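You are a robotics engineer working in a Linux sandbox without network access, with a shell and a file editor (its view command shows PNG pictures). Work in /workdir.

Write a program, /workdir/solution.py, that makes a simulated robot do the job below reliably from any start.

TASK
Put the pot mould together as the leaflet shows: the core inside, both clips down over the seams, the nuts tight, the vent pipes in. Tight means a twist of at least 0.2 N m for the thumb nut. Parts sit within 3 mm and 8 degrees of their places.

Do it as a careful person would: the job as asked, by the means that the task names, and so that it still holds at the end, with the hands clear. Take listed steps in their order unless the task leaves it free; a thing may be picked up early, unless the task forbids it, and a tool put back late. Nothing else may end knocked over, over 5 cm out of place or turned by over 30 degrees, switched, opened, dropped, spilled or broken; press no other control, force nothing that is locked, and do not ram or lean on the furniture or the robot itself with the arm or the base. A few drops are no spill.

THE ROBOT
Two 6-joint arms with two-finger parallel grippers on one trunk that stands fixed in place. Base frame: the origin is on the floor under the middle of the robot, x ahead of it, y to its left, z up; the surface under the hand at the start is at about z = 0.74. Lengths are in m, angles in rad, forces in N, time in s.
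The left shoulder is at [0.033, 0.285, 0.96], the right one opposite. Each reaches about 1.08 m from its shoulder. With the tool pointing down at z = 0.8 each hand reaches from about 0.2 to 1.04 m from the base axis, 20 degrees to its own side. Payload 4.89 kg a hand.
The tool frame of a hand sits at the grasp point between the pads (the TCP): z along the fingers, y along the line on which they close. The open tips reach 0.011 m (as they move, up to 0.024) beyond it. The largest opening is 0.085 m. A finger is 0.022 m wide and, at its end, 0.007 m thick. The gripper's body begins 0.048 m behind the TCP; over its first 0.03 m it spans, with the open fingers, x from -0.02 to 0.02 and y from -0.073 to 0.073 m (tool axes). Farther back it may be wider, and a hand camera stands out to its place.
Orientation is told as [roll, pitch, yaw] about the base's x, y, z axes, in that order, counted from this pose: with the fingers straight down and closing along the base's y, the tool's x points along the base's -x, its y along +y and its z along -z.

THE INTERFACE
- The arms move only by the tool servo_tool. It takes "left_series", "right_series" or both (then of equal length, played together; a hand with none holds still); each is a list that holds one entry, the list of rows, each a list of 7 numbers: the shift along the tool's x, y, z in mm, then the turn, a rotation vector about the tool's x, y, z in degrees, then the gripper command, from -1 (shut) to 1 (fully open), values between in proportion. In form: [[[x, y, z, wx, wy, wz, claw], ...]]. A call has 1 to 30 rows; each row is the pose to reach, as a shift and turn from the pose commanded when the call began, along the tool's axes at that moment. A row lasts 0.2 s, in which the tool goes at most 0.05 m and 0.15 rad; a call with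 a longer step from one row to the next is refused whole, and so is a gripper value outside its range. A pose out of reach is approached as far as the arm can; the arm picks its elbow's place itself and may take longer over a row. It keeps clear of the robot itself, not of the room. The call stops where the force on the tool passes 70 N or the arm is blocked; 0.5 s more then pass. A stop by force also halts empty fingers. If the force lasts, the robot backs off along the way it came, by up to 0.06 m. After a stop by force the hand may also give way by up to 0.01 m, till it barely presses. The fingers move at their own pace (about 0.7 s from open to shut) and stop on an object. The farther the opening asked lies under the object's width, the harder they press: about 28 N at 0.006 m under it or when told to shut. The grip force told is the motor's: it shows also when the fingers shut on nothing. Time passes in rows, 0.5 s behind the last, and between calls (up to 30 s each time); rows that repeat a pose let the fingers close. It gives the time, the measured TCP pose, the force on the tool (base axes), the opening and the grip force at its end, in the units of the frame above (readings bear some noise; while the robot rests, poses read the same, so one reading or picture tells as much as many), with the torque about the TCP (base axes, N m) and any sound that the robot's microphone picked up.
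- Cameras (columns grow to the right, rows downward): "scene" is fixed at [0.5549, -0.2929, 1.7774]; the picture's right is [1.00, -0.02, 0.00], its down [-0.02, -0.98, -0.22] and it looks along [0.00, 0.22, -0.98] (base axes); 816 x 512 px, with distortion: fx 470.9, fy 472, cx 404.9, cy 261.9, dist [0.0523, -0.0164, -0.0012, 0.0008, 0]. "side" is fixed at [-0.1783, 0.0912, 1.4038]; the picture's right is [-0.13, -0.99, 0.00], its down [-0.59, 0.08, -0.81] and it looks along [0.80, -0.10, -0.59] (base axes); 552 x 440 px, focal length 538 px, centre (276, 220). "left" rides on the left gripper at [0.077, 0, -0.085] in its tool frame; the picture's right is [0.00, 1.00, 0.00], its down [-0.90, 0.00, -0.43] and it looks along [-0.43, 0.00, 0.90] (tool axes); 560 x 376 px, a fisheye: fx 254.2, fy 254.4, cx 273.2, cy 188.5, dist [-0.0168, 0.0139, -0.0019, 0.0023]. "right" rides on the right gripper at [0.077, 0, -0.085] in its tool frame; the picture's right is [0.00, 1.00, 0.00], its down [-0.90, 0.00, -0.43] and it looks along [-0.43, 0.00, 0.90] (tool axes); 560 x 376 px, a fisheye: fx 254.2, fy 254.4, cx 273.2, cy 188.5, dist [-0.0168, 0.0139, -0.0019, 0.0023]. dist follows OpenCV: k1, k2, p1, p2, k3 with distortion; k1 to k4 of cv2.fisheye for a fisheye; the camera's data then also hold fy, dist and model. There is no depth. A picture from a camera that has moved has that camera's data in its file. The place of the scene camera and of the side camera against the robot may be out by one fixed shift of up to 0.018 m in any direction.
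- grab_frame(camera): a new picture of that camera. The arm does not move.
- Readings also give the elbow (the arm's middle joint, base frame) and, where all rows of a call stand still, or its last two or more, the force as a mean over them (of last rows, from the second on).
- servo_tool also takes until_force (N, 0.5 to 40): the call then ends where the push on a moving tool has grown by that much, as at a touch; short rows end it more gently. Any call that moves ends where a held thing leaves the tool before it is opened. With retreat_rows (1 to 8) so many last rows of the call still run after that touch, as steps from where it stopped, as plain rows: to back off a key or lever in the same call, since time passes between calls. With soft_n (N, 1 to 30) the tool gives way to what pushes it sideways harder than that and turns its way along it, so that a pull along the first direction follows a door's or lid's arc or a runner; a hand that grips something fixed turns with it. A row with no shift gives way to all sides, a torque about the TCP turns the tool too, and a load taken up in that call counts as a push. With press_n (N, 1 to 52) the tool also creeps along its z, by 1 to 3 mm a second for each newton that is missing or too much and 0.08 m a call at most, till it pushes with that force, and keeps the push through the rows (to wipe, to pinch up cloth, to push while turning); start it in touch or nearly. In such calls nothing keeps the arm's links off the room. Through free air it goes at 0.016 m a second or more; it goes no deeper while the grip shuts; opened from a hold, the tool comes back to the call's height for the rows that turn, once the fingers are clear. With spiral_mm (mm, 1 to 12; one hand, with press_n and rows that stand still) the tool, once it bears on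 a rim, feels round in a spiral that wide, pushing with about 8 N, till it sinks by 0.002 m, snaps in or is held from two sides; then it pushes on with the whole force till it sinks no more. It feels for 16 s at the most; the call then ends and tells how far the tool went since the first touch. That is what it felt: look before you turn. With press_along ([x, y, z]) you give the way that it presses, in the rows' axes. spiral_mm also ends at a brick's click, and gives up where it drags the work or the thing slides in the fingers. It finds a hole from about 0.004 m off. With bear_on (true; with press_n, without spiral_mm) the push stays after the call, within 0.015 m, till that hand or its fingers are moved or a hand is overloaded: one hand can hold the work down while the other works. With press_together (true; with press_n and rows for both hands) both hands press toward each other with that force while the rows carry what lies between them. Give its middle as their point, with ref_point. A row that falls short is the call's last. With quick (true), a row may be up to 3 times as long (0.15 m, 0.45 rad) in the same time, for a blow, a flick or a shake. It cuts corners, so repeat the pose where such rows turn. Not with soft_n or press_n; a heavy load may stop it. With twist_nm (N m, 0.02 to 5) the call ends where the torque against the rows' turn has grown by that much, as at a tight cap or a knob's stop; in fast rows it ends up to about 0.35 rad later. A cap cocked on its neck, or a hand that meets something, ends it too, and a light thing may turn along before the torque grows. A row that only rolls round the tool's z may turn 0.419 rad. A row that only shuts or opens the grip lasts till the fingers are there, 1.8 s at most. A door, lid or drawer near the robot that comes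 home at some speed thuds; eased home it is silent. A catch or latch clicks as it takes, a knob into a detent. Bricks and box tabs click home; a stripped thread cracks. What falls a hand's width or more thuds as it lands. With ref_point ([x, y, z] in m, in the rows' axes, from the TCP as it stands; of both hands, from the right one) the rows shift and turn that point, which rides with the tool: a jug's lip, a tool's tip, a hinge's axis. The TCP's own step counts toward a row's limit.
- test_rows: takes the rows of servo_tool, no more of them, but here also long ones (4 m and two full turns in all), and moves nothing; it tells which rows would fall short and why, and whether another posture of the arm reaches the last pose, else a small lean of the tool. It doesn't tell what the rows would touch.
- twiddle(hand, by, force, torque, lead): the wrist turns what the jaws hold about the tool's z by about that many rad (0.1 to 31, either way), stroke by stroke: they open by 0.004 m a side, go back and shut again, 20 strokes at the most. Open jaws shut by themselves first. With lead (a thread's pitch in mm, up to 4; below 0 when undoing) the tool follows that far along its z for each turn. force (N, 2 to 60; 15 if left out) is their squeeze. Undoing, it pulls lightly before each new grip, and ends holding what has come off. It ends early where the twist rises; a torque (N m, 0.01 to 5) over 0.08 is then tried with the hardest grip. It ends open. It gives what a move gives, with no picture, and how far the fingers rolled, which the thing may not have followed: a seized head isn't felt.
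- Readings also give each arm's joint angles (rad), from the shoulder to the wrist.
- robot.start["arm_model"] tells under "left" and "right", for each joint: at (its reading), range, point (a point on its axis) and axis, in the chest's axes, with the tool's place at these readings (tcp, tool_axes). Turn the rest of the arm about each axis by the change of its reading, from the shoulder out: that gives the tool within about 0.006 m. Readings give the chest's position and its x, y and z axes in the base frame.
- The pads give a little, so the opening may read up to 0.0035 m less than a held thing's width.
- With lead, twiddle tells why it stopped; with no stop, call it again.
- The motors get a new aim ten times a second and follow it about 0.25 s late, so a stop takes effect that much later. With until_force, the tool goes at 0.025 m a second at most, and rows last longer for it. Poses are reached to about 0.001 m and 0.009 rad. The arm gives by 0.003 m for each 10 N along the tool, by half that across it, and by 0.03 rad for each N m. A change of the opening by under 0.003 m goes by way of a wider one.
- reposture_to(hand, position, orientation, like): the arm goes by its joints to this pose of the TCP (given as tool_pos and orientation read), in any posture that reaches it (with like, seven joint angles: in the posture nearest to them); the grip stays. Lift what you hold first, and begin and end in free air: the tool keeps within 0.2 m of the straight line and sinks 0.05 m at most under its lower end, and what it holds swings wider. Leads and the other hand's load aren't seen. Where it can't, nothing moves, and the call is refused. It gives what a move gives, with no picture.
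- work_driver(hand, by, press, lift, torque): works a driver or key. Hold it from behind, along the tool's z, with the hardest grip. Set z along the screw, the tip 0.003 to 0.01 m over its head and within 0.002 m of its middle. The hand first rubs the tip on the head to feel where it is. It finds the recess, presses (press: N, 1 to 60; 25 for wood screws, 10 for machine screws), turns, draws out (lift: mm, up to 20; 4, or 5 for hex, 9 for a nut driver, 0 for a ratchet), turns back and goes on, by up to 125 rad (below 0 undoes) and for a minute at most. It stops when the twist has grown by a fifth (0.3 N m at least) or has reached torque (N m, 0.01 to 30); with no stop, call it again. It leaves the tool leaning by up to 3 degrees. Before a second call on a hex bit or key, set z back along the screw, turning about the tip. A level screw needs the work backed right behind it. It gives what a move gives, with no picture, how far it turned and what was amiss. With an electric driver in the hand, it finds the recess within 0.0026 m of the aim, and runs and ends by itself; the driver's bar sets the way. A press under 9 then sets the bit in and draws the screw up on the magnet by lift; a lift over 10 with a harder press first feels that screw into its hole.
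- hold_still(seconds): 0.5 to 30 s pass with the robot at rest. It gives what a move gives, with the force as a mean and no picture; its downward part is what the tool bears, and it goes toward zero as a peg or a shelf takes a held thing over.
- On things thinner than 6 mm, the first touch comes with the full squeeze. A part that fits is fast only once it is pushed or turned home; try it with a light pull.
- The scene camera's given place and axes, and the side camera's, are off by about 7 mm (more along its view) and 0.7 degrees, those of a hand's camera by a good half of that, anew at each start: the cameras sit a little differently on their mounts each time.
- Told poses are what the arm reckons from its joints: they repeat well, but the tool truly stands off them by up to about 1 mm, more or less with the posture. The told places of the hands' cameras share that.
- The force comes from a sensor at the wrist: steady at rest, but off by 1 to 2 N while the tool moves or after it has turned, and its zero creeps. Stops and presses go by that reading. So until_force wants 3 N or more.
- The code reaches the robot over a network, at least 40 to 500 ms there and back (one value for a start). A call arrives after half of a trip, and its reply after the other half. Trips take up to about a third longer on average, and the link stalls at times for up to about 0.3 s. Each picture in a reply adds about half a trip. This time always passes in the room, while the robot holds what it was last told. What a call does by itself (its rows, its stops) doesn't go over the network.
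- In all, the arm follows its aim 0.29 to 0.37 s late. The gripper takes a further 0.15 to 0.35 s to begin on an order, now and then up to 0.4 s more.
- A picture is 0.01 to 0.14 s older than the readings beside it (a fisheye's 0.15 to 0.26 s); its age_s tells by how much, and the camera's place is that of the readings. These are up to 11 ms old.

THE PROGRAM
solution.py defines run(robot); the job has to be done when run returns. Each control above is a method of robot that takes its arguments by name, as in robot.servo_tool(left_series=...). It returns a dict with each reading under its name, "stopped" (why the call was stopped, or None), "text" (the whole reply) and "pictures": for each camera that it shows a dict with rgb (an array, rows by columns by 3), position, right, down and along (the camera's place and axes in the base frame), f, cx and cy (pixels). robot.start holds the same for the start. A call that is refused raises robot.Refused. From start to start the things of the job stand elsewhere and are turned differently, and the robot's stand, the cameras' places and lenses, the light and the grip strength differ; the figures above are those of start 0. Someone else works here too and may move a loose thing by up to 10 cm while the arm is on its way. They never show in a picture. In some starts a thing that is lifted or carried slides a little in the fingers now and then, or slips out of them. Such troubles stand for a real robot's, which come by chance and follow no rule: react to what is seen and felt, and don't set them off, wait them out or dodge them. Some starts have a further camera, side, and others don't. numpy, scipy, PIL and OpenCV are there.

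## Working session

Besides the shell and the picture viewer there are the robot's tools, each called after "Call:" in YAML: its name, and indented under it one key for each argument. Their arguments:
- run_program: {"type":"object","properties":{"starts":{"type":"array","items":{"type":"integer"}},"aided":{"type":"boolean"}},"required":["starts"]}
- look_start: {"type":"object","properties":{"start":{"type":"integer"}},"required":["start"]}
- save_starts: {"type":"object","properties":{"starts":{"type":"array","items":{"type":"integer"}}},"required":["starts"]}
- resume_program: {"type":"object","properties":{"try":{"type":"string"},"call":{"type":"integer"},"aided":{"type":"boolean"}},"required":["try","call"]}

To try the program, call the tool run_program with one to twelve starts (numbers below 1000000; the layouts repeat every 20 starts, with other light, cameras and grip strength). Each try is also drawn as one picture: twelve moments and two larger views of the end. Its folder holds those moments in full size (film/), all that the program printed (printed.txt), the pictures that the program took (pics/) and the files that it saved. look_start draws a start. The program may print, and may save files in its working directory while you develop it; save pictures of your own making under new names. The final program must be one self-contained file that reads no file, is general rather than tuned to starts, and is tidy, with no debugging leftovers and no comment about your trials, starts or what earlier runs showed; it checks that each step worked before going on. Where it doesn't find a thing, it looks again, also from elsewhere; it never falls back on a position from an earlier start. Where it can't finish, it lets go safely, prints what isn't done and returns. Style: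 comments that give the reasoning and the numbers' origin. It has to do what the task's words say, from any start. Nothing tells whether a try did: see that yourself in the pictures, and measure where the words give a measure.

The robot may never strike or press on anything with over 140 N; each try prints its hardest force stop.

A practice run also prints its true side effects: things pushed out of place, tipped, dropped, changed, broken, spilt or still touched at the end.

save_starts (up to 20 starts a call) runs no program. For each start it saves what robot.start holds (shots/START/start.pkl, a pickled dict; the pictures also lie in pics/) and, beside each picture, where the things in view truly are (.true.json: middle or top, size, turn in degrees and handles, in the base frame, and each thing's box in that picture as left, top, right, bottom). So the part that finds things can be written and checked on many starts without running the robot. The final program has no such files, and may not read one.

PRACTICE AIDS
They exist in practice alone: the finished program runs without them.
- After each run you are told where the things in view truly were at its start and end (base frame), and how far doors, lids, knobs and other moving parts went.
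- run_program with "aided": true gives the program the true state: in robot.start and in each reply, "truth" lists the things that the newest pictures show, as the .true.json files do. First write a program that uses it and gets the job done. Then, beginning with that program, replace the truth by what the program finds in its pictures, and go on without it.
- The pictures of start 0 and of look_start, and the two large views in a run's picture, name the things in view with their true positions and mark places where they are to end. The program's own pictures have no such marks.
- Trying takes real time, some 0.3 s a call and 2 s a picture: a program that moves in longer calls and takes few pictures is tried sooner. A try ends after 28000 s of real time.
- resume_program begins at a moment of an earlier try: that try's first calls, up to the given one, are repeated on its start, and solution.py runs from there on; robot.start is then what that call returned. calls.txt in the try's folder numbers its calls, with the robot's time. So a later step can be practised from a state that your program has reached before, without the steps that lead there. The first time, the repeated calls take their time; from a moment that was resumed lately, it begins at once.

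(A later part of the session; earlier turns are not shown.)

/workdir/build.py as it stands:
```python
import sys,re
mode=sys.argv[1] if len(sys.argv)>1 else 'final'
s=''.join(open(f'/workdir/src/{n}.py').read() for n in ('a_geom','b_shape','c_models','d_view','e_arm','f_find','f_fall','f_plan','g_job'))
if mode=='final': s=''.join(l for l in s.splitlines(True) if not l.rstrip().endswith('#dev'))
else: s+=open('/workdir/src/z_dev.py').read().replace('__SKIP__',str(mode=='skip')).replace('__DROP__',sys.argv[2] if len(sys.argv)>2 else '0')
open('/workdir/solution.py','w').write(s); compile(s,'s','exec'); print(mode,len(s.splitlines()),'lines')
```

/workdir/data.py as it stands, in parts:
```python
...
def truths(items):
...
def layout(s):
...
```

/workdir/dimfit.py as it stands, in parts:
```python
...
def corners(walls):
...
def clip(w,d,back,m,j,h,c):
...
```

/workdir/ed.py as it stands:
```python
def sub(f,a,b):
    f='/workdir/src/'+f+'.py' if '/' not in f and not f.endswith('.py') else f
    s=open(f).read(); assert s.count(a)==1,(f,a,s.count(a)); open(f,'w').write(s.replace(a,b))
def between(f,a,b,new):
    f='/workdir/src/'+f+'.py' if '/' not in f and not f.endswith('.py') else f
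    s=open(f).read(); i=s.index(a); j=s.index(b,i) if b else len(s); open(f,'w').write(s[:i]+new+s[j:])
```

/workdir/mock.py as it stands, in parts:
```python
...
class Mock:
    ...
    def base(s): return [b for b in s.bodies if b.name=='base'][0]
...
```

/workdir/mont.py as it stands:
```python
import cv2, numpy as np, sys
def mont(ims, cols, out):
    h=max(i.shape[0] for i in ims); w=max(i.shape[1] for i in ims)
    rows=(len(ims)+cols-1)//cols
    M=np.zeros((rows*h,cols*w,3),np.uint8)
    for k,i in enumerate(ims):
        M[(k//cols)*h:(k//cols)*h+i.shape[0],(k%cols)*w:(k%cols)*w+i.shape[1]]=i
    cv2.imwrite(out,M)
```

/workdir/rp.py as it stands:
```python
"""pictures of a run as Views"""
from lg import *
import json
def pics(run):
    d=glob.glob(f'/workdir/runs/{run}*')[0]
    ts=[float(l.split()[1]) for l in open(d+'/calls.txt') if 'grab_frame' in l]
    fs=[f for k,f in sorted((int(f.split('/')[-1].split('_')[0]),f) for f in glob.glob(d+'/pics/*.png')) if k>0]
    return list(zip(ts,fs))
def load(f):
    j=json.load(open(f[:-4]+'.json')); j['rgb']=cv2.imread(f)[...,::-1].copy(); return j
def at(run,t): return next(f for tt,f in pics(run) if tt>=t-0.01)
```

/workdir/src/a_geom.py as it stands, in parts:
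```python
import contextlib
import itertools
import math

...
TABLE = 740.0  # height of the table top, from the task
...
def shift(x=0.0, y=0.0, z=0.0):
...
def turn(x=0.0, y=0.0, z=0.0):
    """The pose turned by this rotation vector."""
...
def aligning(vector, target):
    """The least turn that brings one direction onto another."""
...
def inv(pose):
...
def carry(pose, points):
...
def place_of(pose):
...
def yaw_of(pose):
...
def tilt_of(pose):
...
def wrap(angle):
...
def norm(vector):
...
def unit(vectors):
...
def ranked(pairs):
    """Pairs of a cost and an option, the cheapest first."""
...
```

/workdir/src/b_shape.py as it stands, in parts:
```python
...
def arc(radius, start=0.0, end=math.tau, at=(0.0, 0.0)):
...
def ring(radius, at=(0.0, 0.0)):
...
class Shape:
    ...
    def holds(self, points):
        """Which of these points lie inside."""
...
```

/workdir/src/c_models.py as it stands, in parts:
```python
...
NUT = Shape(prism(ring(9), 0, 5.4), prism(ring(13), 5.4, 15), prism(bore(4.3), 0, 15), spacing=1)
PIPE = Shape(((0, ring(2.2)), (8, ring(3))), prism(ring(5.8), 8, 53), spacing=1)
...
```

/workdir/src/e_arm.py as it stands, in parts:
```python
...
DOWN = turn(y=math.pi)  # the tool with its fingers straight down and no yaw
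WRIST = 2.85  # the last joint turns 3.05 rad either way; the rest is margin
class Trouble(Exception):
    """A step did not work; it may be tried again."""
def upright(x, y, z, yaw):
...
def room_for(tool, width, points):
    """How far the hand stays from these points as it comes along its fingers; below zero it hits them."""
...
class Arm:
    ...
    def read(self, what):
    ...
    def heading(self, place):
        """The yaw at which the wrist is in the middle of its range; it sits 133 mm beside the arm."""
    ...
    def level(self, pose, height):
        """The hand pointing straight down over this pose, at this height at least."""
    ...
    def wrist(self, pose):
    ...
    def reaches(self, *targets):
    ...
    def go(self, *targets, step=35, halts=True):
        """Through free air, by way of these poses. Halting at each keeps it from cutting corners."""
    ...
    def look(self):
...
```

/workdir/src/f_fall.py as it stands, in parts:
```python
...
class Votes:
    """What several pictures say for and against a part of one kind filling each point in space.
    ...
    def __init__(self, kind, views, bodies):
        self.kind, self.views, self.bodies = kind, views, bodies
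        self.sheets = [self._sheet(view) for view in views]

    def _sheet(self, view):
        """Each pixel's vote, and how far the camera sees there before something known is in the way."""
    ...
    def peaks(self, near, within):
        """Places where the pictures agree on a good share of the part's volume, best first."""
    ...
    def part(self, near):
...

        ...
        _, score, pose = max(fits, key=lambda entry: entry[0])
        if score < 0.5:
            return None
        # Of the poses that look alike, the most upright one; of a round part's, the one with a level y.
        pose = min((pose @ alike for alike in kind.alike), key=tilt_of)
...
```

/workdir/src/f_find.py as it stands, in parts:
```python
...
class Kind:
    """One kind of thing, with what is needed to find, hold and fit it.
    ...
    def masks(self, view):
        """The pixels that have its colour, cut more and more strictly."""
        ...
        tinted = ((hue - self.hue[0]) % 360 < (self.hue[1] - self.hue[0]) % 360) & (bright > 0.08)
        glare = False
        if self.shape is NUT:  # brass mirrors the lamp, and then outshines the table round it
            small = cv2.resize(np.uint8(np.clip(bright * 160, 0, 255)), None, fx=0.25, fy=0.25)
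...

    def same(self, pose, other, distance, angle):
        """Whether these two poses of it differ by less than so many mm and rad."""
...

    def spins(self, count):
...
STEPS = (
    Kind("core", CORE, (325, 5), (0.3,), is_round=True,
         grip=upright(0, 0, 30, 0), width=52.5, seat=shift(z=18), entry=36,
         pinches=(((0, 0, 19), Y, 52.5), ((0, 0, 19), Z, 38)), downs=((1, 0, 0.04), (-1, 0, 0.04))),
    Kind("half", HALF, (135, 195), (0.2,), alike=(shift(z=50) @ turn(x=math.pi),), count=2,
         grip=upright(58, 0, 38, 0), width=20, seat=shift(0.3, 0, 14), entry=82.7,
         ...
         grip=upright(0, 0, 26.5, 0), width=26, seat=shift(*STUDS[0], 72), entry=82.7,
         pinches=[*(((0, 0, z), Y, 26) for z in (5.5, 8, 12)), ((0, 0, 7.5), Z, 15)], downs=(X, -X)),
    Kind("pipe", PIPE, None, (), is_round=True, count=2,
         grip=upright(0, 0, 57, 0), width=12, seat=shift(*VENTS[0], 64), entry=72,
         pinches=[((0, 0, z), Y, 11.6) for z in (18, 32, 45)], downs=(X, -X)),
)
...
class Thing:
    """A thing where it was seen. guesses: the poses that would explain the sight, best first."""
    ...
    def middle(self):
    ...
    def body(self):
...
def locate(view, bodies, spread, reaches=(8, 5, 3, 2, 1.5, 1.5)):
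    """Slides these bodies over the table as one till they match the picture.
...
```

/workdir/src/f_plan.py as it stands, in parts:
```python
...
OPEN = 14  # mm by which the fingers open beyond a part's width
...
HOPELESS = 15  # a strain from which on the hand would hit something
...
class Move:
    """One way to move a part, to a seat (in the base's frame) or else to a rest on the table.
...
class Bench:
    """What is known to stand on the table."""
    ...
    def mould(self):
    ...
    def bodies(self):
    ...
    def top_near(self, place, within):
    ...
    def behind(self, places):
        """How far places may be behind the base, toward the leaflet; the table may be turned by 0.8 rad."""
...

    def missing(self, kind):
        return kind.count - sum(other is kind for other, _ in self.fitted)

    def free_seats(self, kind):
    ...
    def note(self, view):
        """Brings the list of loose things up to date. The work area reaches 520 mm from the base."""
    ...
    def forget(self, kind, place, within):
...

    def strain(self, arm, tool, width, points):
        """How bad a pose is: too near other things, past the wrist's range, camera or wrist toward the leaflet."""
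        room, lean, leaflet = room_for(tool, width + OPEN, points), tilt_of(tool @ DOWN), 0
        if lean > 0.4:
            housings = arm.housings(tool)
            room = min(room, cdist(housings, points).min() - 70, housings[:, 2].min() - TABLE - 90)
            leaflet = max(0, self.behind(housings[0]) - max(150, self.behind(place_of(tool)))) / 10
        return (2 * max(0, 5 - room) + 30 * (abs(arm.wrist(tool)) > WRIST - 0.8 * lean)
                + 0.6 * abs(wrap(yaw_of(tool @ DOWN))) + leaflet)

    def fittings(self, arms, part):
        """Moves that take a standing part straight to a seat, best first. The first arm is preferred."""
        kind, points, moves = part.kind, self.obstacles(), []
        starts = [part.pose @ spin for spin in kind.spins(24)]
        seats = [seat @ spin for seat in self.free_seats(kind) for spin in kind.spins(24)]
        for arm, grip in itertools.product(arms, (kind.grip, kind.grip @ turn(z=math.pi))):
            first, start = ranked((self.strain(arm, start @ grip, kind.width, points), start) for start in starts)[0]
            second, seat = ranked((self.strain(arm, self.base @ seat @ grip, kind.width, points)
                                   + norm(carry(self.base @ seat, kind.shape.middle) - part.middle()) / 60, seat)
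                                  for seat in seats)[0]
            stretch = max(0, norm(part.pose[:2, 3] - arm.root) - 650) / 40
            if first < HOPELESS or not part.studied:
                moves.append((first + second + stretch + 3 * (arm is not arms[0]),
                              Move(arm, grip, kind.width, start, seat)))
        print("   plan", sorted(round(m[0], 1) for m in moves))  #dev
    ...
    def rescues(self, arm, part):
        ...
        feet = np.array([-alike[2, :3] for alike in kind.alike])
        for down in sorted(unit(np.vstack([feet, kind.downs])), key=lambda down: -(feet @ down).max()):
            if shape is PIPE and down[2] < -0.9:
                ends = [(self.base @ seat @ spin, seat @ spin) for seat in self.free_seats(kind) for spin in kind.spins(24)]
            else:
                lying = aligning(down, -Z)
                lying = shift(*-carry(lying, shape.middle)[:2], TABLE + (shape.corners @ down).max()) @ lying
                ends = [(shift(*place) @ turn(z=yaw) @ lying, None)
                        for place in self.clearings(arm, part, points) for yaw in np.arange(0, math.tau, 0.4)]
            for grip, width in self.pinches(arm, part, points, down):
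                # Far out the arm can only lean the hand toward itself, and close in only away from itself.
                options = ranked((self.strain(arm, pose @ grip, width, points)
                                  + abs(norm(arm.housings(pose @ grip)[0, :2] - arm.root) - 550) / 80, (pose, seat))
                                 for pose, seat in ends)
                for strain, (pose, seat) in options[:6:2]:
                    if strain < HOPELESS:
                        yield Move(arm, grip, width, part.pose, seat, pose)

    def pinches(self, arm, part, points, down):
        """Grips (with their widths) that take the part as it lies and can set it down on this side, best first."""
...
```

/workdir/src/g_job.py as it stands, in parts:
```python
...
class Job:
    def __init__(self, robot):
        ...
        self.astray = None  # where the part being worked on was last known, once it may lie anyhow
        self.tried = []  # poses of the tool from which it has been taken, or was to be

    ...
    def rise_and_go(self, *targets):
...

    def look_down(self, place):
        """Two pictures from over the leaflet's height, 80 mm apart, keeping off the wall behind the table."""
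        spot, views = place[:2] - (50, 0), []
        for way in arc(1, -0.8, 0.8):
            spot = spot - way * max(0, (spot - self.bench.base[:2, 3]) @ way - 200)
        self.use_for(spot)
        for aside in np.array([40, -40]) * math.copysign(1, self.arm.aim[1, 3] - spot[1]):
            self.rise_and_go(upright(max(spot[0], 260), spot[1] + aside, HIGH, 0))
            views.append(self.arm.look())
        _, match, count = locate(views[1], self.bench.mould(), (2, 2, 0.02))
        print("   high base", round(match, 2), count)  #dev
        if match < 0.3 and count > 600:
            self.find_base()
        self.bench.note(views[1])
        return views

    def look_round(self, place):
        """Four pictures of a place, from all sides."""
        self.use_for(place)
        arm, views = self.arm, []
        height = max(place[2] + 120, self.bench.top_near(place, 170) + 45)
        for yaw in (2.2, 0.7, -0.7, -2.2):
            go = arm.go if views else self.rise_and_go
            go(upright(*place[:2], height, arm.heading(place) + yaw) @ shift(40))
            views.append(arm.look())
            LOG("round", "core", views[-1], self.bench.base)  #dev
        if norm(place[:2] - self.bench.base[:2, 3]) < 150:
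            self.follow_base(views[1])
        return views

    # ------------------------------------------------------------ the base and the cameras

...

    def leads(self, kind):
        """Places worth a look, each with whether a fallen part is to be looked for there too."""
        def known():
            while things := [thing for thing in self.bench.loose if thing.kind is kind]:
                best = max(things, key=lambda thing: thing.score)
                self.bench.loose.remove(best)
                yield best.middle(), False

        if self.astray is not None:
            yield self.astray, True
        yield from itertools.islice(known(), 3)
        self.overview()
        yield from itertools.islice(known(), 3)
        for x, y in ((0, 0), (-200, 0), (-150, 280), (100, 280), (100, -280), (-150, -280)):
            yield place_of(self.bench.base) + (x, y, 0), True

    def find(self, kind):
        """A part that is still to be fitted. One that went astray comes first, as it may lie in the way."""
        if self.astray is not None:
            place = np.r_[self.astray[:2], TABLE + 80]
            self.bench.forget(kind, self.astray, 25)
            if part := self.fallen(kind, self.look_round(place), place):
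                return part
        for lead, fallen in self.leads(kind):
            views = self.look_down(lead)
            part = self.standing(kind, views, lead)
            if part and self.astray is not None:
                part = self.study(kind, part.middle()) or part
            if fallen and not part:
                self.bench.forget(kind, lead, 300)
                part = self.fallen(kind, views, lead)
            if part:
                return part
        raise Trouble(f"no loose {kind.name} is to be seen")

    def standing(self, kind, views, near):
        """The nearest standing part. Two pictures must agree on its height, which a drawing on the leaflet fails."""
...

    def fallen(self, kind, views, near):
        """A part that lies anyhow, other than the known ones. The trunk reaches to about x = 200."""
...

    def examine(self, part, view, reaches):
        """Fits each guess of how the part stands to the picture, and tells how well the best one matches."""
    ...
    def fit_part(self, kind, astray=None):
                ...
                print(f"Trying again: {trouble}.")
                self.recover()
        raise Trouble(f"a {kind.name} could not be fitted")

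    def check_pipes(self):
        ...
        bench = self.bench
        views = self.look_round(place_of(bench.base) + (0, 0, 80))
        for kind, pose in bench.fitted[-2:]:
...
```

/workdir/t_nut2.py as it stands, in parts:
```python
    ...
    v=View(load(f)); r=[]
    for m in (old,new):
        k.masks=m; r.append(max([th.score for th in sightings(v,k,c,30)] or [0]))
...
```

```bash
cd /workdir && cat > t3.py <<'EOF'
from rp import *
rows=pickle.load(open('nutrows.pkl','rb')); out=pickle.load(open('nutout.pkl','rb'))
def around(view):
    b=view.tones()[2]; small=cv2.resize(np.uint8(np.clip(b*160,0,255)),None,fx=.25,fy=.25)
    return cv2.resize(cv2.medianBlur(small,31),tuple(view.size))/160
ims=[]
for i in np.where(out[:,1]<.45)[0]:
    run,t,f,c=rows[i]; v=View(load(f)); p=np.int32(np.round(v.pixels(c+(0,0,5)))); h,s,b=v.tones(); a=around(v)
    R=np.int32(np.round(p+ring(5))); ix=(R[:,1],R[:,0]); Q=np.int32(np.round(p+ring(17))); iq=(Q[:,1],Q[:,0])
    print(run[-2:],t,f[-9:-4],'hue',np.percentile(h[ix],[20,80]).round(),'sat',np.median(s[ix]).round(2),'b-around',np.median((b-a)[ix]).round(2),'table sat',np.median(s[iq]).round(2),'b',np.median(b[iq]).round(2))
    ims.append(cv2.resize(v.rgb[p[1]-30:p[1]+30,p[0]-30:p[0]+30,::-1],(150,150)))
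mont(ims,7,'v/a.png')
EOF
python3 t3.py; cat hi1.txt
```

```text
53 398.1 _left hue [31. 36.] sat 0.87 b-around -0.24 table sat 0.01 b 0.98
53 520.2 _left hue [33. 36.] sat 0.86 b-around -0.09 table sat 0.01 b 0.97
53 808.9 _left hue [32. 36.] sat 0.85 b-around -0.1 table sat 0.01 b 0.98
64 359.9 right hue [ 75. 124.] sat 0.07 b-around 0.1 table sat 0.02 b 1.02
66 8.0 scene hue [ 27. 219.] sat 0.01 b-around -0.0 table sat 0.03 b 0.99
66 51.1 _left hue [ 79. 157.] sat 0.13 b-around 0.07 table sat 0.03 b 1.04
66 609.2 scene hue [151. 213.] sat 0.01 b-around 0.01 table sat 0.03 b 0.99
67 7.9 scene hue [203. 203.] sat 0.33 b-around -0.05 table sat 0.25 b 1.05
67 7.9 scene hue [193. 202.] sat 0.05 b-around 0.04 table sat 0.06 b 1.21
73 8.0 scene hue [174. 208.] sat 0.05 b-around -0.02 table sat 0.07 b 1.11
73 409.0 _left hue [33. 36.] sat 0.82 b-around -0.09 table sat 0.02 b 0.94
73 591.3 _left hue [33. 36.] sat 0.79 b-around -0.09 table sat 0.02 b 0.95
74 1178.2 right hue [ 75. 202.] sat 0.12 b-around -0.03 table sat 0.06 b 1.11
87 8.0 scene hue [101. 133.] sat 0.12 b-around 0.1 table sat 0.05 b 1.19
013_start60 4
015_start70 57
```

View /workdir/v/a.png

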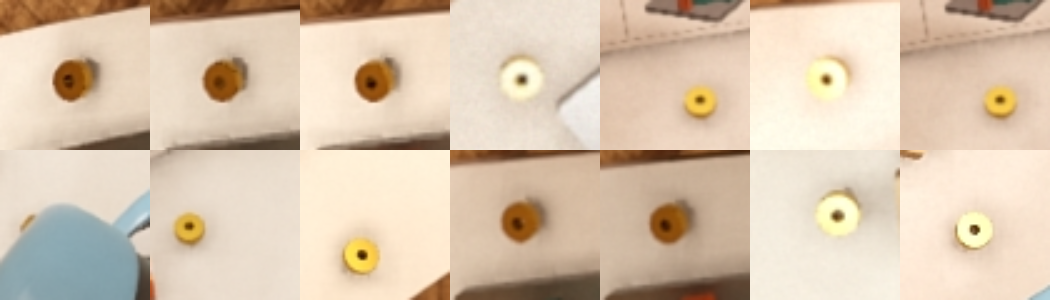

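```bash
cd /workdir && python3 - <<'EOF'
from ed import *
between('f_find','''        glare = False
''','''    def same(''','''        masks = [tinted & (vivid > level) for level in self.vivid]
        if self.shape is NUT:  # brass mirrors the lamp, and is then paler, greener and brighter than the table round it
            small = cv2.resize(np.uint8(np.clip(bright * 160, 0, 255)), None, fx=0.25, fy=0.25)
            excess = bright - np.maximum(cv2.resize(cv2.medianBlur(small, 31), tuple(view.size)) / 160, 0.9)
            masks[0] |= (excess > 0.12) | (excess > np.maximum(0.1 - 0.7 * vivid, -0.08)) & (hue > 48) & (hue < 130)
        return masks

''')
s=open('t_nut2.py').read()
s=s.replace("for m in (old,new):","for m in (old,lambda v: Kind.masks(k,v)):")
open('t_nut2.py','w').write(s)
EOF
OMP_NUM_THREADS=1 timeout 500 python3 t_nut2.py; cat hi1.txt; python3 - <<'EOF'
import pickle
R=pickle.load(open('/workdir/hi.pkl','rb'))
for k in ('core','half','clip','plate','nut','pipe'):
    print(k,'true',sorted(r[4] for r in R if r[1]==k and r[5]<15))
    print(k,'false',sorted((r[4],r[5],r[2]) for r in R if r[1]==k and r[5]>=15)[::-1][:6])
EOF
```

```text
[ 22   0   1   3   6  22 278]
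[  5   0   0   1   2   4 320]
013_start60 4
015_start70 57
core true []
core false []
half true [0.83, 0.83, 0.83, 0.84, 0.84, 0.87, 0.87, 0.87, 0.87, 0.87, 0.87, 0.88]
half false []
clip true [0.55, 0.65, 0.66, 0.67, 0.69, 0.69, 0.72, 0.72, 0.73, 0.74, 0.75, 0.76, 0.78, 0.79, 0.79, 0.8]
clip false [(0.4, 283, [375, 254, 870]), (0.39, 286, [371, 254, 870]), (0.38, 264, [290, -248, 754]), (0.35, 272, [541, 370, 842]), (0.32, 237, [713, 82, 774]), (0.31, 279, [386, 236, 870])]
plate true [0.79, 0.79, 0.79]
plate false [(0.28, 169, [874, 39, 782])]
nut true [0.56, 0.57, 0.75, 0.76, 0.76, 0.76, 0.78, 0.81]
nut false [(0.39, 188, [715, -39, 782]), (0.38, 188, [715, -39, 782]), (0.37, 290, [701, 16, 774]), (0.37, 139, [455, -133, 754]), (0.33, 291, [705, 12, 770]), (0.32, 100, [455, -163, 754])]
pipe true []
pipe false []
```

```bash
cd /workdir && pkill -f t_hi.py; python3 - <<'EOF'
from ed import *
sub('a_geom','import contextlib\n','import contextlib\nimport copy\n')
sub('f_fall','''        self.kind, self.views, self.bodies = kind, views, bodies
        self.sheets = [self._sheet(view) for view in views]
''','''        self.kind, self.views, self.bodies = kind, [copy.copy(view) for view in views], bodies
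        self.sheets = [self._sheet(view) for view in views]
        for view in self.views:
            view.screens = view.screens + bodies
''')
sub('f_fall','''        if score < 0.5:
            return None
''','''        # Drawings and reflections match up to 0.4 of the edges, a real part over 0.55.
        if score < 0.48 or any(other is shape and kind.same(pose, at, 10, 4) for other, at in self.bodies):
            return None
''')
sub('f_plan','''    def missing(self, kind):''','''    def in_front(self, place, limit):
        """The place, drawn back till it is no more than so far behind the base."""
        spot = place[:2]
        for way in arc(1, -0.8, 0.8):
            spot = spot - way * max(0, (spot - self.base[:2, 3]) @ way - limit)
        return spot

    def rests(self, part):
        """Whether the table or something known is right under the part."""
        foot = carry(part.pose, part.kind.shape.corners)[:, 2].min()
        return foot < self.top_near(part.middle(), part.kind.shape.radius) + 8

    def missing(self, kind):''')
between('g_job','    def look_down(self, place):','    # ------------------------------------------------------------ the base and','''    def look_down(self, place):
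        """Two pictures from over the leaflet's height, 80 mm apart, keeping off the wall behind the table."""
        spot, views = self.bench.in_front(place - (50, 0, 0), 200), []
        self.use_for(spot)
        for aside in np.array([40, -40]) * math.copysign(1, self.arm.aim[1, 3] - spot[1]):
            self.rise_and_go(upright(max(spot[0], 260), spot[1] + aside, HIGH, 0))
            views.append(self.arm.look())
        _, match, count = locate(views[1], self.bench.mould(), (2, 2, 0.02))
        print("   high base", round(match, 2), count)  #dev
        if match < 0.3 and count > 600:
            self.find_base()
        self.bench.note(views[1])
        return views

    def look_round(self, place, height):
        """Four pictures of a place, from all sides. Close to its shoulder the arm can only look from higher up."""
        self.use_for(place)
        arm, views = self.arm, []
        height = max(height, self.bench.top_near(place, 170) + 45)
        for yaw in (2.2, 0.7, -0.7, -2.2):
            poses = [upright(*place[:2], height + more, arm.heading(place) + yaw) @ shift(40) for more in (0, 60, 120)]
            way = [] if views else [arm.level(arm.aim, max(height, HIGH - 60)), arm.level(poses[0], HIGH - 60)]
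            arm.go(*way, next((pose for pose in poses if arm.reaches(*way, pose)), poses[0]))
            views.append(arm.look())
            LOG("round", "core", views[-1], self.bench.base)  #dev
        if norm(place[:2] - self.bench.base[:2, 3]) < 150:
            self.follow_base(views[1])
        return views

''')
between('g_job','    def leads(self, kind):','    def standing(self','''    def leads(self, kind):
        """Places worth a look: where one was seen, where the fixed camera now sees one, then all over."""
        def known():
            while things := [thing for thing in self.bench.loose if thing.kind is kind]:
                best = max(things, key=lambda thing: thing.score)
                self.bench.loose.remove(best)
                yield best.middle()

        if self.astray is not None:
            yield self.astray
        yield from itertools.islice(known(), 2)
        self.overview()
        yield from itertools.islice(known(), 2)
        for x, y in ((0, 0), (-200, 0), (-150, 280), (-150, -280), (100, 280), (100, -280)):
            yield place_of(self.bench.base) + (x, y, 0)

    def find(self, kind):
        """A part that is still to be fitted. One that went astray comes first, as it may lie in the way."""
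        if self.astray is not None:
            self.bench.forget(kind, self.astray, 25)
            if part := self.fallen(kind, self.astray, TABLE + 200):
                return part
        for lead in self.leads(kind):
            if part := self.standing(kind, self.look_down(lead), lead):
                # From straight above a part that has landed upside down looks as if it stood.
                return self.upset is kind and self.study(kind, part.middle()) or part
            self.bench.forget(kind, lead, 300)
            x, y = self.bench.in_front(lead, 100)
            if part := self.fallen(kind, np.array([max(x, 300), y, TABLE]), HIGH):
                return part
        raise Trouble(f"no loose {kind.name} is to be seen")

''')
between('g_job','    def fallen(self, kind, views, near):','    def examine(self','''    def fallen(self, kind, near, height):
        """A part that lies anyhow, other than the known ones, as seen from round a place at this height."""
        bench = self.bench
        votes = Votes(kind, self.look_round(near, height), bench.bodies())
        known = [carry(pose, shape.middle) for shape, pose in bench.bodies() if shape is kind.shape]
        for peak in votes.peaks(near, 260):
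            if peak[0] < 180 or bench.behind(peak) > 300 or any(norm(peak - other) < 25 for other in known):
                continue
            # Where the trunk or the leaflet may stand, the hand goes low only for what is sure to be a part.
            if peak[0] < 260 or bench.behind(peak) > 70:
                part = votes.part(peak)
                if not part or not bench.rests(part):
                    continue
                peak = part.middle()
            if part := self.study(kind, peak):
                return part
        return None

    def study(self, kind, place):
        """The part at this place, from close by. Its twin may lie against it, and is then noted as an obstacle."""
        bench, views = self.bench, self.look_round(place, place[2] + 120)
        part = Votes(kind, views, bench.bodies()).part(place)
        if part and bench.missing(kind) > 1:
            votes = Votes(kind, views, bench.bodies() + [part.body()])
            bench.loose += filter(None, map(votes.part, votes.peaks(part.middle(), 2 * kind.shape.radius + 30)[:1]))
        return part

''')
sub('g_job','''        self.tried = []  # poses''','''        self.upset = None  # the kind of part that last gave trouble
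        self.tried = []  # poses''')
sub('g_job','''                self.recover()
        raise Trouble(f"a {kind.name} could''','''                self.recover()
            self.upset = kind
        raise Trouble(f"a {kind.name} could''')
sub('g_job','self.look_round(place_of(bench.base) + (0, 0, 80))','self.look_round(place_of(bench.base), TABLE + 200)')
EOF
python3 build.py skip 0; sed -n 1,60p mock2.py
```

```text
skip 1756 lines
import sys; sys.path.insert(0,'/workdir')
from mock import *
seed=int(sys.argv[1]); rng=np.random.default_rng(seed); dropped=set()
def ev(m,what):
    if what!='row': return
    h=m.held[m.a]
    if not h or id(h[0]) in dropped: return
    b=h[0]; Bp=m.base().pose
    if np.linalg.norm((carry(b.pose,b.shape.middle)-Bp[:3,3])[:2])>90: return
    k=KIND[b.name]; downs=[d for d in k.downs if b.name!='plate' or d[2]>0]+([(0,0,1)] if b.name!='pipe' else [])
    d=S.unit(np.array(downs[rng.integers(len(downs))],float))
    for _ in range(300):
        L=S.aligning(d,-S.Z); L=shift(*-carry(L,b.shape.middle)[:2],(b.shape.corners@d).max())@L
        xy=rng.uniform(-130,130,2); z=14.3 if (abs(xy)<(80,67)).all() else 0
        P=Bp@shift(*xy,z)@turn(z=rng.uniform(0,7))@L
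        if carry(P,b.shape.middle)[0]<Bp[0,3]+60 and not m.depth(b,P) and not m.depth(b,shift(z=3)@P): break
    b.pose=P; m.held[m.a]=None; dropped.add(id(b)); print('   MOCK DROP',b.name,d.round(1),xy.round(),z,carry(P,b.shape.middle))
m=Mock(seed,ev); S._run(m); m.report()
```

```bash
cd /workdir && (OMP_NUM_THREADS=1 timeout 1500 python3 mock2.py 4 > m4.txt 2>&1 &) ; OMP_NUM_THREADS=1 timeout 570 python3 mock2.py 10 > m10.txt 2>&1; for f in m4 m10; do grep -E "^Try|MOCK|Error|Stopped|^==|File" $f.txt | cut -c1-90 | tr '\n' '|' | cut -c1-1800; echo; done
```

```text
== core t 55|   MOCK DROP core [0. 0. 1.] [ 75. 126.] 0 [ 630.4 -139.8  759. ]|Trying again: the part slipped out of the fingers.|== core t 81|== core t 154|== core t 227|== half t 297|   MOCK DROP half [0. 0. 1.] [28. 53.] 14.3 [616.6 -54.5 779.3]|Trying again: the part slipped out of the fingers.|== half t 325|== half t 388|== half t 462|   MOCK DROP half [-1. -0. -0.] [  -5. -101.] 0 [538.2  82.2 776. ]|Trying again: the part slipped out of the fingers.|== half t 508|== half t 572|== clip t 647|   MOCK DROP clip [-0. -1. -0.] [113.  23.] 0 [533.4 -88.8 747.4]|Trying again: the part slipped out of the fingers.|== clip t 670|== clip t 740|== clip t 816|   MOCK DROP clip [-0. -1. -0.] [ 50. -46.] 14.3 [533.7   4.5 761.7]|Trying again: the part slipped out of the fingers.|== clip t 862|Trying again: the clip lies where the fingers cannot take it.|== clip t 907|Trying again: the clip lies where the fingers cannot take it.|== clip t 953|Trying again: the clip lies where the fingers cannot take it.|== clip t 998|Trying again: the clip lies where the fingers cannot take it.|== clip t 1044|Trying again: the clip lies where the fingers cannot take it.|== clip t 1089|Trying again: the clip lies where the fingers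 cannot take it.|== clip t 1134|Trying again: the clip lies where the fingers cannot take it.|== clip t 1180|Trying again: the clip lies where the fingers cannot take it.|== clip t 1225|Trying again: the clip lies where the fingers cannot take it.|== clip t 1271|Trying again: the clip lies where the fingers cannot take it.|== clip t 1316|Trying again: the clip lies where the fingers cannot take it.|Stopped: a clip could not be fitted. Not done: clip, plate, nut, pipe.|MOCK t 1362 crashes [] [('core', (0, 0, 18), 1.0), ('half', (-1, 0, 64), -1.0), ('clip', (|

== core t 56|   MOCK DROP core [0. 0. 1.] [-46. -57.] 14.3 [503.9  62.2 773.3]|Trying again: the part slipped out of the fingers.|   MOCK: CRASH into core [487.  55. 812.]|== core t 81|== core t 146|== core t 211|== half t 286|   MOCK DROP half [0. 0. 1.] [-43.  46.] 14.3 [606.9  62.8 779.3]|Trying again: the part slipped out of the fingers.|== half t 313|== half t 382|== half t 457|   MOCK DROP half [-1. -0. -0.] [45. 48.] 14.3 [611.4 -25.8 790.3]|Trying again: the part slipped out of the fingers.|== half t 507|== half t 574|== clip t 650|   MOCK DROP clip [-1. -0. -0.] [-113.   35.] 0 [592.8 132.3 751. ]|Trying again: the part slipped out of the fingers.|== clip t 675|== clip t 743|== clip t 814|   MOCK DROP clip [0. 0. 1.] [ 33. -65.] 14.3 [498.1 -17.  774.3]|Trying again: the part slipped out of the fingers.|== clip t 856|== clip t 919|== plate t 992|   MOCK DROP plate [0. 0. 1.] [-125.  -28.] 0 [529.2 141.8 755. ]|Trying again: the part slipped out of the fingers.|== plate t 1025|   MOCK: fell plate 64|== plate t 1096|== nut t 1168|   MOCK DROP nut [0. 0. 1.] [-14. -93.] 0 [469.   29.2 747.5]|Trying again: the part slipped out of the fingers.|== nut t 1197|Trying again: the nut lies where the fingers cannot take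 it.|== nut t 1246|Trying again: the nut lies where the fingers cannot take it.|== nut t 1291|Trying again: the nut lies where the fingers cannot take it.|== nut t 1336|Trying again: the nut lies where the fingers cannot take it.|== nut t 1382|Trying again: the nut lies where the fingers cannot take it.|== nut t 1427|== nut t 1499|== nut t 1560|== nut t 1621|== nut t 1680|== nut t 1740|Stopped: a nut could not be fitted. Not done: nut, pipe.|MOCK t 1810 crashes ['core'] [('core', (0, 0, 18), 1.0), ('half', (1, 0, 64), -1.0), ('cli|
```

```bash
cd /workdir; awk '/== nut t 1382/{f=1} f' m10.txt | grep -E "lies|move|MOCK|==|Try" | cut -c1-170; grep -A12 "MOCK DROP core" m10.txt | cut -c1-150 | head -8; cat t_plan.py
```

```text
== nut t 1382
   lies [(4.51, 0.8, 180), (3.96, 0.78, 1)] [468.9  29.2 747.8]
Trying again: the nut lies where the fingers cannot take it.
== nut t 1427
   lies [(4.71, 0.83, 180), (4.05, 0.79, 0)] [469.   29.2 747.8]
   move left (array([396.1, -10.7, 753. ]), 90) [15.8  0.  -8.2] 26 leans 60 30
== nut t 1499
   lies [(4.81, 0.9, 90), (1.99, 0.39, 84)] [403.1  -7.2 753.4]
   move left (array([395.7,  -7.7, 753. ]), 90) [13.5  0.   8. ] 26 leans 0 0
== nut t 1560
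   lies [(4.78, 0.89, 91), (2.11, 0.44, 79)] [403.   -7.3 753.3]
   move left (array([395.5,  -7.7, 753. ]), 90) [13.5 -0.   8. ] 26 leans 1 0
== nut t 1621
   lies [(4.62, 0.87, 90), (1.95, 0.4, 81)] [403.   -7.3 753.5]
   move left (array([395.5,  -7.8, 753. ]), 90) [13.5  0.   8. ] 26 leans 0 0
== nut t 1680
   lies [(4.69, 0.88, 90), (1.93, 0.4, 78)] [403.   -7.4 753.4]
   move left (array([403.7, -14.8, 753. ]), 90) [14.  -0.   7.5] 15 leans 0 0
== nut t 1740
   lies [(4.67, 0.88, 88), (2.42, 0.52, 86)] [403.1  -7.  753.4]
   move left (array([393.2,  36.2, 740. ]), 0) [14.5  0.  26.5] 26 leans 43 45
MOCK t 1810 crashes ['core'] [('core', (0, 0, 18), 1.0), ('half', (1, 0, 64), -1.0), ('clip', (1, 57, 54), -1.0), ('half', (0, 0, 64), -1.0), ('clip', (1, -57, 54), -1.0)
   MOCK DROP core [0. 0. 1.] [-46. -57.] 14.3 [503.9  62.2 773.3]
Trying again: the part slipped out of the fingers.
   MOCK: CRASH into core [487.  55. 812.]
== core t 81
   base [-0.1  0. ] 0.89 675
   peak [500.6  59.9 779.3] 0.51
   base [0.2 0.1] 0.81 664
   lies [(5.2, 0.94, 180), (2.71, 0.49, 5)] [503.8  62.2 773.7]
import pickle,time,sys
from lg import *
np.set_printoptions(precision=1,suppress=True,legacy='1.25')
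class R: start=pickle.load(open('/workdir/shots/3/start.pkl','rb'))
arm=Arm(R,'left'); b=Bench(); b.base=shift(570,0,740)@turn(z=.4); b.homes=[np.array([400,170.]),np.array([600,250.])]
for k in STEPS:
    for d in [(0,0,1),*k.downs][:5]:
        d=unit(np.array(d,float))
        if k.name=='plate' and d[2]<.9 or k.name=='pipe' and d[2]>.9: continue
        for yaw in (0,1.3):
            L=aligning(d,-Z); P=shift(420,120,740)@turn(z=yaw)@shift(*-carry(L,k.shape.middle)[:2],(k.shape.corners@d).max())@L
            P=min((P@a for a in k.alike),key=tilt_of)
            if k.is_round: P=P@turn(z=math.atan2(P[2,1],P[2,0]))
            th=Thing(k,[P]); th.studied=True; t=time.time(); m=next(b.rescues(arm,th),None)
            print(k.name,d,yaw,'tilt',round(math.degrees(tilt_of(P))),'->',m and (round(math.degrees(tilt_of(m.rest))),place_of(m.grip),m.width,round(math.degrees(tilt_of(P@m.grip@DOWN))),round(math.degrees(tilt_of(m.rest@m.grip@DOWN)))),round(time.time()-t,1))
    if k.name!='pipe': b.fitted+=[(k,s) for s in b.free_seats(k)[:k.count]]
```

```bash
cd /workdir && python3 - <<'EOF'
from ed import *
between('f_plan','''    def strain(self''','''    def fittings(''','''    def strain(self, arm, tool, width, points):
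        """How bad a pose is: too near other things, past the wrist's range, camera or wrist toward the leaflet."""
        room, lean, awkward = room_for(tool, width + OPEN, points), tilt_of(tool @ DOWN), 0
        if lean > 0.4:
            housings = arm.housings(tool)
            room = min(room, cdist(housings, points).min() - 70, housings[:, 2].min() - TABLE - 90)
            # Far out the arm can only lean the hand toward itself, and close in only away from itself.
            awkward = (max(0, self.behind(housings[0]) - max(150, self.behind(place_of(tool)))) / 10
                       + abs(norm(housings[0, :2] - arm.root) - 550) / 80)
        return (2 * max(0, 5 - room) + 30 * (abs(arm.wrist(tool)) > WRIST - 0.8 * lean)
                + 0.6 * abs(wrap(yaw_of(tool @ DOWN))) + awkward)

    def next_strain(self, arm, kind, rest, points):
        """The strain of taking a part again from this rest: from above, or if it lies, leaning toward its top."""
        tools = []
        for pose in (rest @ alike for alike in kind.alike):
            if tilt_of(pose) < 0.1:
                tools += [pose @ spin @ kind.grip @ turn(z=flip) for spin in kind.spins(4) for flip in (0, math.pi)]
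            elif tilt_of(rest) > 0.1:
                top = turn(z=math.atan2(pose[1, 2], pose[0, 2]))
                tools.append(shift(*carry(pose, kind.shape.middle)) @ top @ turn(y=0.8) @ DOWN @ shift(z=-20))
        return min(HOPELESS, *(self.strain(arm, tool, kind.width, points) for tool in tools))

''')
between('f_plan','''        for down in sorted(unit(''','''    def pinches(''','''        for down in sorted(unit(np.vstack([feet, kind.downs])), key=lambda down: -(feet @ down).max()):
            if shape is PIPE and down[2] < -0.9:
                seats = [seat @ spin for seat in self.free_seats(kind) for spin in kind.spins(24)]
                ends = [(0, self.base @ seat, seat) for seat in seats]
            else:
                lying = aligning(down, -Z)
                lying = shift(*-carry(lying, shape.middle)[:2], TABLE + (shape.corners @ down).max()) @ lying
                rests = [shift(*place) @ turn(z=yaw) @ lying
                         for place in self.clearings(arm, part, points) for yaw in np.arange(0, math.tau, 0.4)]
                ends = [(self.next_strain(arm, kind, rest, points), rest, None) for rest in rests]
            for grip, width in self.pinches(arm, part, points, down):
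                options = ranked((later + strain, Move(arm, grip, width, part.pose, seat, pose)) for later, pose, seat in ends
                                 if (strain := self.strain(arm, pose @ grip, width, points)) < HOPELESS)
                yield from (move for _, move in options[:6:2])

''')
sub('f_find',"downs=((1, 0, 0.04), (-1, 0, 0.04))),","downs=((1, 0, 0.04), (-1, 0, 0.04), Z)),")
sub('f_find',"((0, 0, 7.5), Z, 15)], downs=(X, -X)),","((0, 0, 7.5), Z, 15)], downs=(X, -X, Z)),")
EOF
cat > t_plan2.py <<'EOF'
# random rest poses round the mould; counts the moves till the part is in its seat (no reach test)
import pickle,time,sys,io,contextlib,data
from lg import *
class R: start=pickle.load(open('/workdir/shots/3/start.pkl','rb'))
arms=[Arm(R,'left'),Arm(R,'right')]; rng=np.random.default_rng(int(sys.argv[1])); N=int(sys.argv[2]); res={}
def tidy(k,P):
    P=min((P@a for a in k.alike),key=tilt_of)
    if k.is_round: P=P@turn(z=math.atan2(P[2,1],P[2,0]))
    th=Thing(k,[P]); th.studied=True; return th
for n in range(N):
    T=[t for t in data.truths(data.layout(int(rng.integers(20))))]
    bt=[t for t in T if t['name']=='mould base'][0]; b=Bench(); b.base=shift(bt['centre'][0]*1000,bt['centre'][1]*1000,740)@turn(z=math.radians(bt['yaw']))
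    names={'mould core':'core','mould half':'half','seam clip':'clip','pouring plate':'plate','thumb nut':'nut','vent pipe':'pipe'}
    for k in STEPS:
        hs=[np.array(t['centre'][:2])*1000 for t in T if names.get(t['name'])==k.name]; b.homes.append(hs[0])
        if k.count==2: b.fitted.append((k,b.free_seats(k)[0]))
        downs=[d for d in k.downs if k.name!='plate' or d[2]>0]+([(0,0,-1)] if k.name!='pipe' else [])
        d=unit(np.array(downs[rng.integers(len(downs))],float)); ob=b.bodies()
        for _ in range(300):
            L=aligning(d,-Z); L=shift(*-carry(L,k.shape.middle)[:2],(k.shape.corners@d).max())@L
            xy=rng.uniform(-130,130,2); z=14.3 if (abs(xy)<(80,67)).all() else 0
            P=b.base@shift(*xy,z)@turn(z=rng.uniform(0,7))@L; pts=carry(P,k.shape.outside)
            if carry(P,k.shape.middle)[0]<b.base[0,3]+60 and not any(s.holds(carry(inv(p),pts)).any() for s,p in ob): break
        th=tidy(k,P); seq=[]; t=time.time()
        for step in range(6):
            m=None
            with contextlib.redirect_stdout(io.StringIO()):
                for arm in arms if k.name in('core','half','clip') else arms[::-1]:
                    m=next(itertools.chain(b.fittings([arm],th) if tilt_of(th.pose)<.35 else (),b.rescues(arm,th)),None)
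                    if m: break
            if m is None: seq.append('X'); break
            if m.seat is not None: seq.append('seat'); break
            rest=m.rest; seq.append(round(math.degrees(tilt_of(tidy(k,rest).pose))))
            if k.name=='plate' and 0.1<tilt_of(rest)<3: rest=shift(*carry(rest,k.shape.middle)[:2],740)@turn(z=rng.uniform(0,7))
            th=tidy(k,rest)
        print(k.name,np.round(d,1),xy.round(),z,seq,round(time.time()-t),flush=True)
        b.fitted+=[(k,s) for s in b.free_seats(k)[:1]]
EOF
(OMP_NUM_THREADS=1 timeout 540 python3 t_plan2.py 1 14 > p1.txt 2>&1 &) ; OMP_NUM_THREADS=1 timeout 540 python3 t_plan2.py 2 14 > p2.txt 2>&1; sleep 20; cat p1.txt p2.txt | sed -E 's/^(\w+) \[[^]]*\] \[[^]]*\] [0-9.]+ (\[.*\]) [0-9]+/\1 \2/' | sort | uniq -c; grep -h "'X'" p1.txt p2.txt; cat p1.txt p2.txt | awk '{print $NF}' | sort -n | tail -3
```

```text
      6 clip ['seat']
     20 clip [0, 'seat']
      2 clip [90, 0, 'seat']
      4 core ['seat']
     14 core [0, 'seat']
     10 core [92, 0, 'seat']
     12 half ['seat']
     16 half [0, 'seat']
      2 nut ['X']
      6 nut ['seat']
     10 nut [0, 'seat']
      2 nut [180, 90, 0, 'seat']
      8 nut [90, 0, 'seat']
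      4 pipe ['X']
     17 pipe ['seat']
      7 pipe [90, 'seat']
      9 plate ['seat']
      1 plate [0, 'seat']
      2 plate [180, 70, 'seat']
     16 plate [70, 'seat']
nut [-1. -0. -0.] [-21. -61.] 14.3 ['X'] 84
pipe [-1. -0. -0.] [-74. -47.] 14.3 ['X'] 13
pipe [1. 0. 0.] [-44.  64.] 14.3 ['X'] 18
pipe [1. 0. 0.] [52. 50.] 14.3 ['X'] 15
nut [-1. -0. -0.] [-31. -84.] 0 ['X'] 70
pipe [1. 0. 0.] [-56.  62.] 14.3 ['X'] 14
41
70
84
```

```bash
cd /workdir && python3 - <<'EOF'
from ed import *
sub('f_find',"pinches=[((0, 0, z), Y, 11.6) for z in (18, 32, 45)], downs=(X, -X)),","pinches=[*(((0, 0, z), Y, 11.6) for z in (18, 32, 45)), ((0, 0, 26.5), Z, 53)], downs=(X, -X)),")
EOF
python3 build.py skip 0.45 && OMP_NUM_THREADS=1 timeout 500 python3 mock.py 12 2>&1 | tail -2 | cut -c1-300
```

```text
skip 1767 lines
   audit 1.0
MOCK t 1418 crashes [] [('core', (0, 0, 18), 1.0), ('half', (0, 0, 14), 1.0), ('clip', (0, 56, 14), 1.0), ('half', (0, 0, 14), 1.0), ('clip', (0, -57, 14), 1.0), ('plate', (0, 0, 64), 1.0), ('pipe', (0, 30, 64), 1.0), ('pipe', (0, -30, 64), 1.0), ('nut', (60, 0, 79), 1.0), ('nut', (-59, 0, 79), 1.0)
```

```bash
cd /workdir && ls && wc -l src/*.py solution.py && cat build.py
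```

```text
__pycache__
build.py
cal2.pkl
data.py
dev.py
dimfit.py
ed.py
hi.pkl
hi1.txt
lg.py
m1.py
m10.txt
m2.py
m4.txt
mock.py
mock2.py
mont.py
nutout.pkl
nutrows.pkl
p1.txt
p2.txt
pics
pv.py
rp.py
runs
shots
show_starts.py
sm.py
solution.py
src
src_v1
start0
t3.py
t_find.py
t_hi.py
t_nut.py
t_nut2.py
t_plan.py
t_plan2.py
tl.py
tr.py
v
x1.pkl
xlib.py
    98 src/a_geom.py
   138 src/b_shape.py
    33 src/c_models.py
     7 src/c_models0.py
   151 src/d_view.py
   194 src/e_arm.py
   128 src/f_fall.py
   247 src/f_find.py
   225 src/f_plan.py
   506 src/g_job.py
    89 src/x_exp.py
    17 src/x_survey.py
    47 src/z_dev.py
  1767 solution.py
  3647 total
import sys,re
mode=sys.argv[1] if len(sys.argv)>1 else 'final'
s=''.join(open(f'/workdir/src/{n}.py').read() for n in ('a_geom','b_shape','c_models','d_view','e_arm','f_find','f_fall','f_plan','g_job'))
if mode=='final': s=''.join(l for l in s.splitlines(True) if not l.rstrip().endswith('#dev'))
else: s+=open('/workdir/src/z_dev.py').read().replace('__SKIP__',str(mode=='skip')).replace('__DROP__',sys.argv[2] if len(sys.argv)>2 else '0')
open('/workdir/solution.py','w').write(s); compile(s,'s','exec'); print(mode,len(s.splitlines()),'lines')
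```

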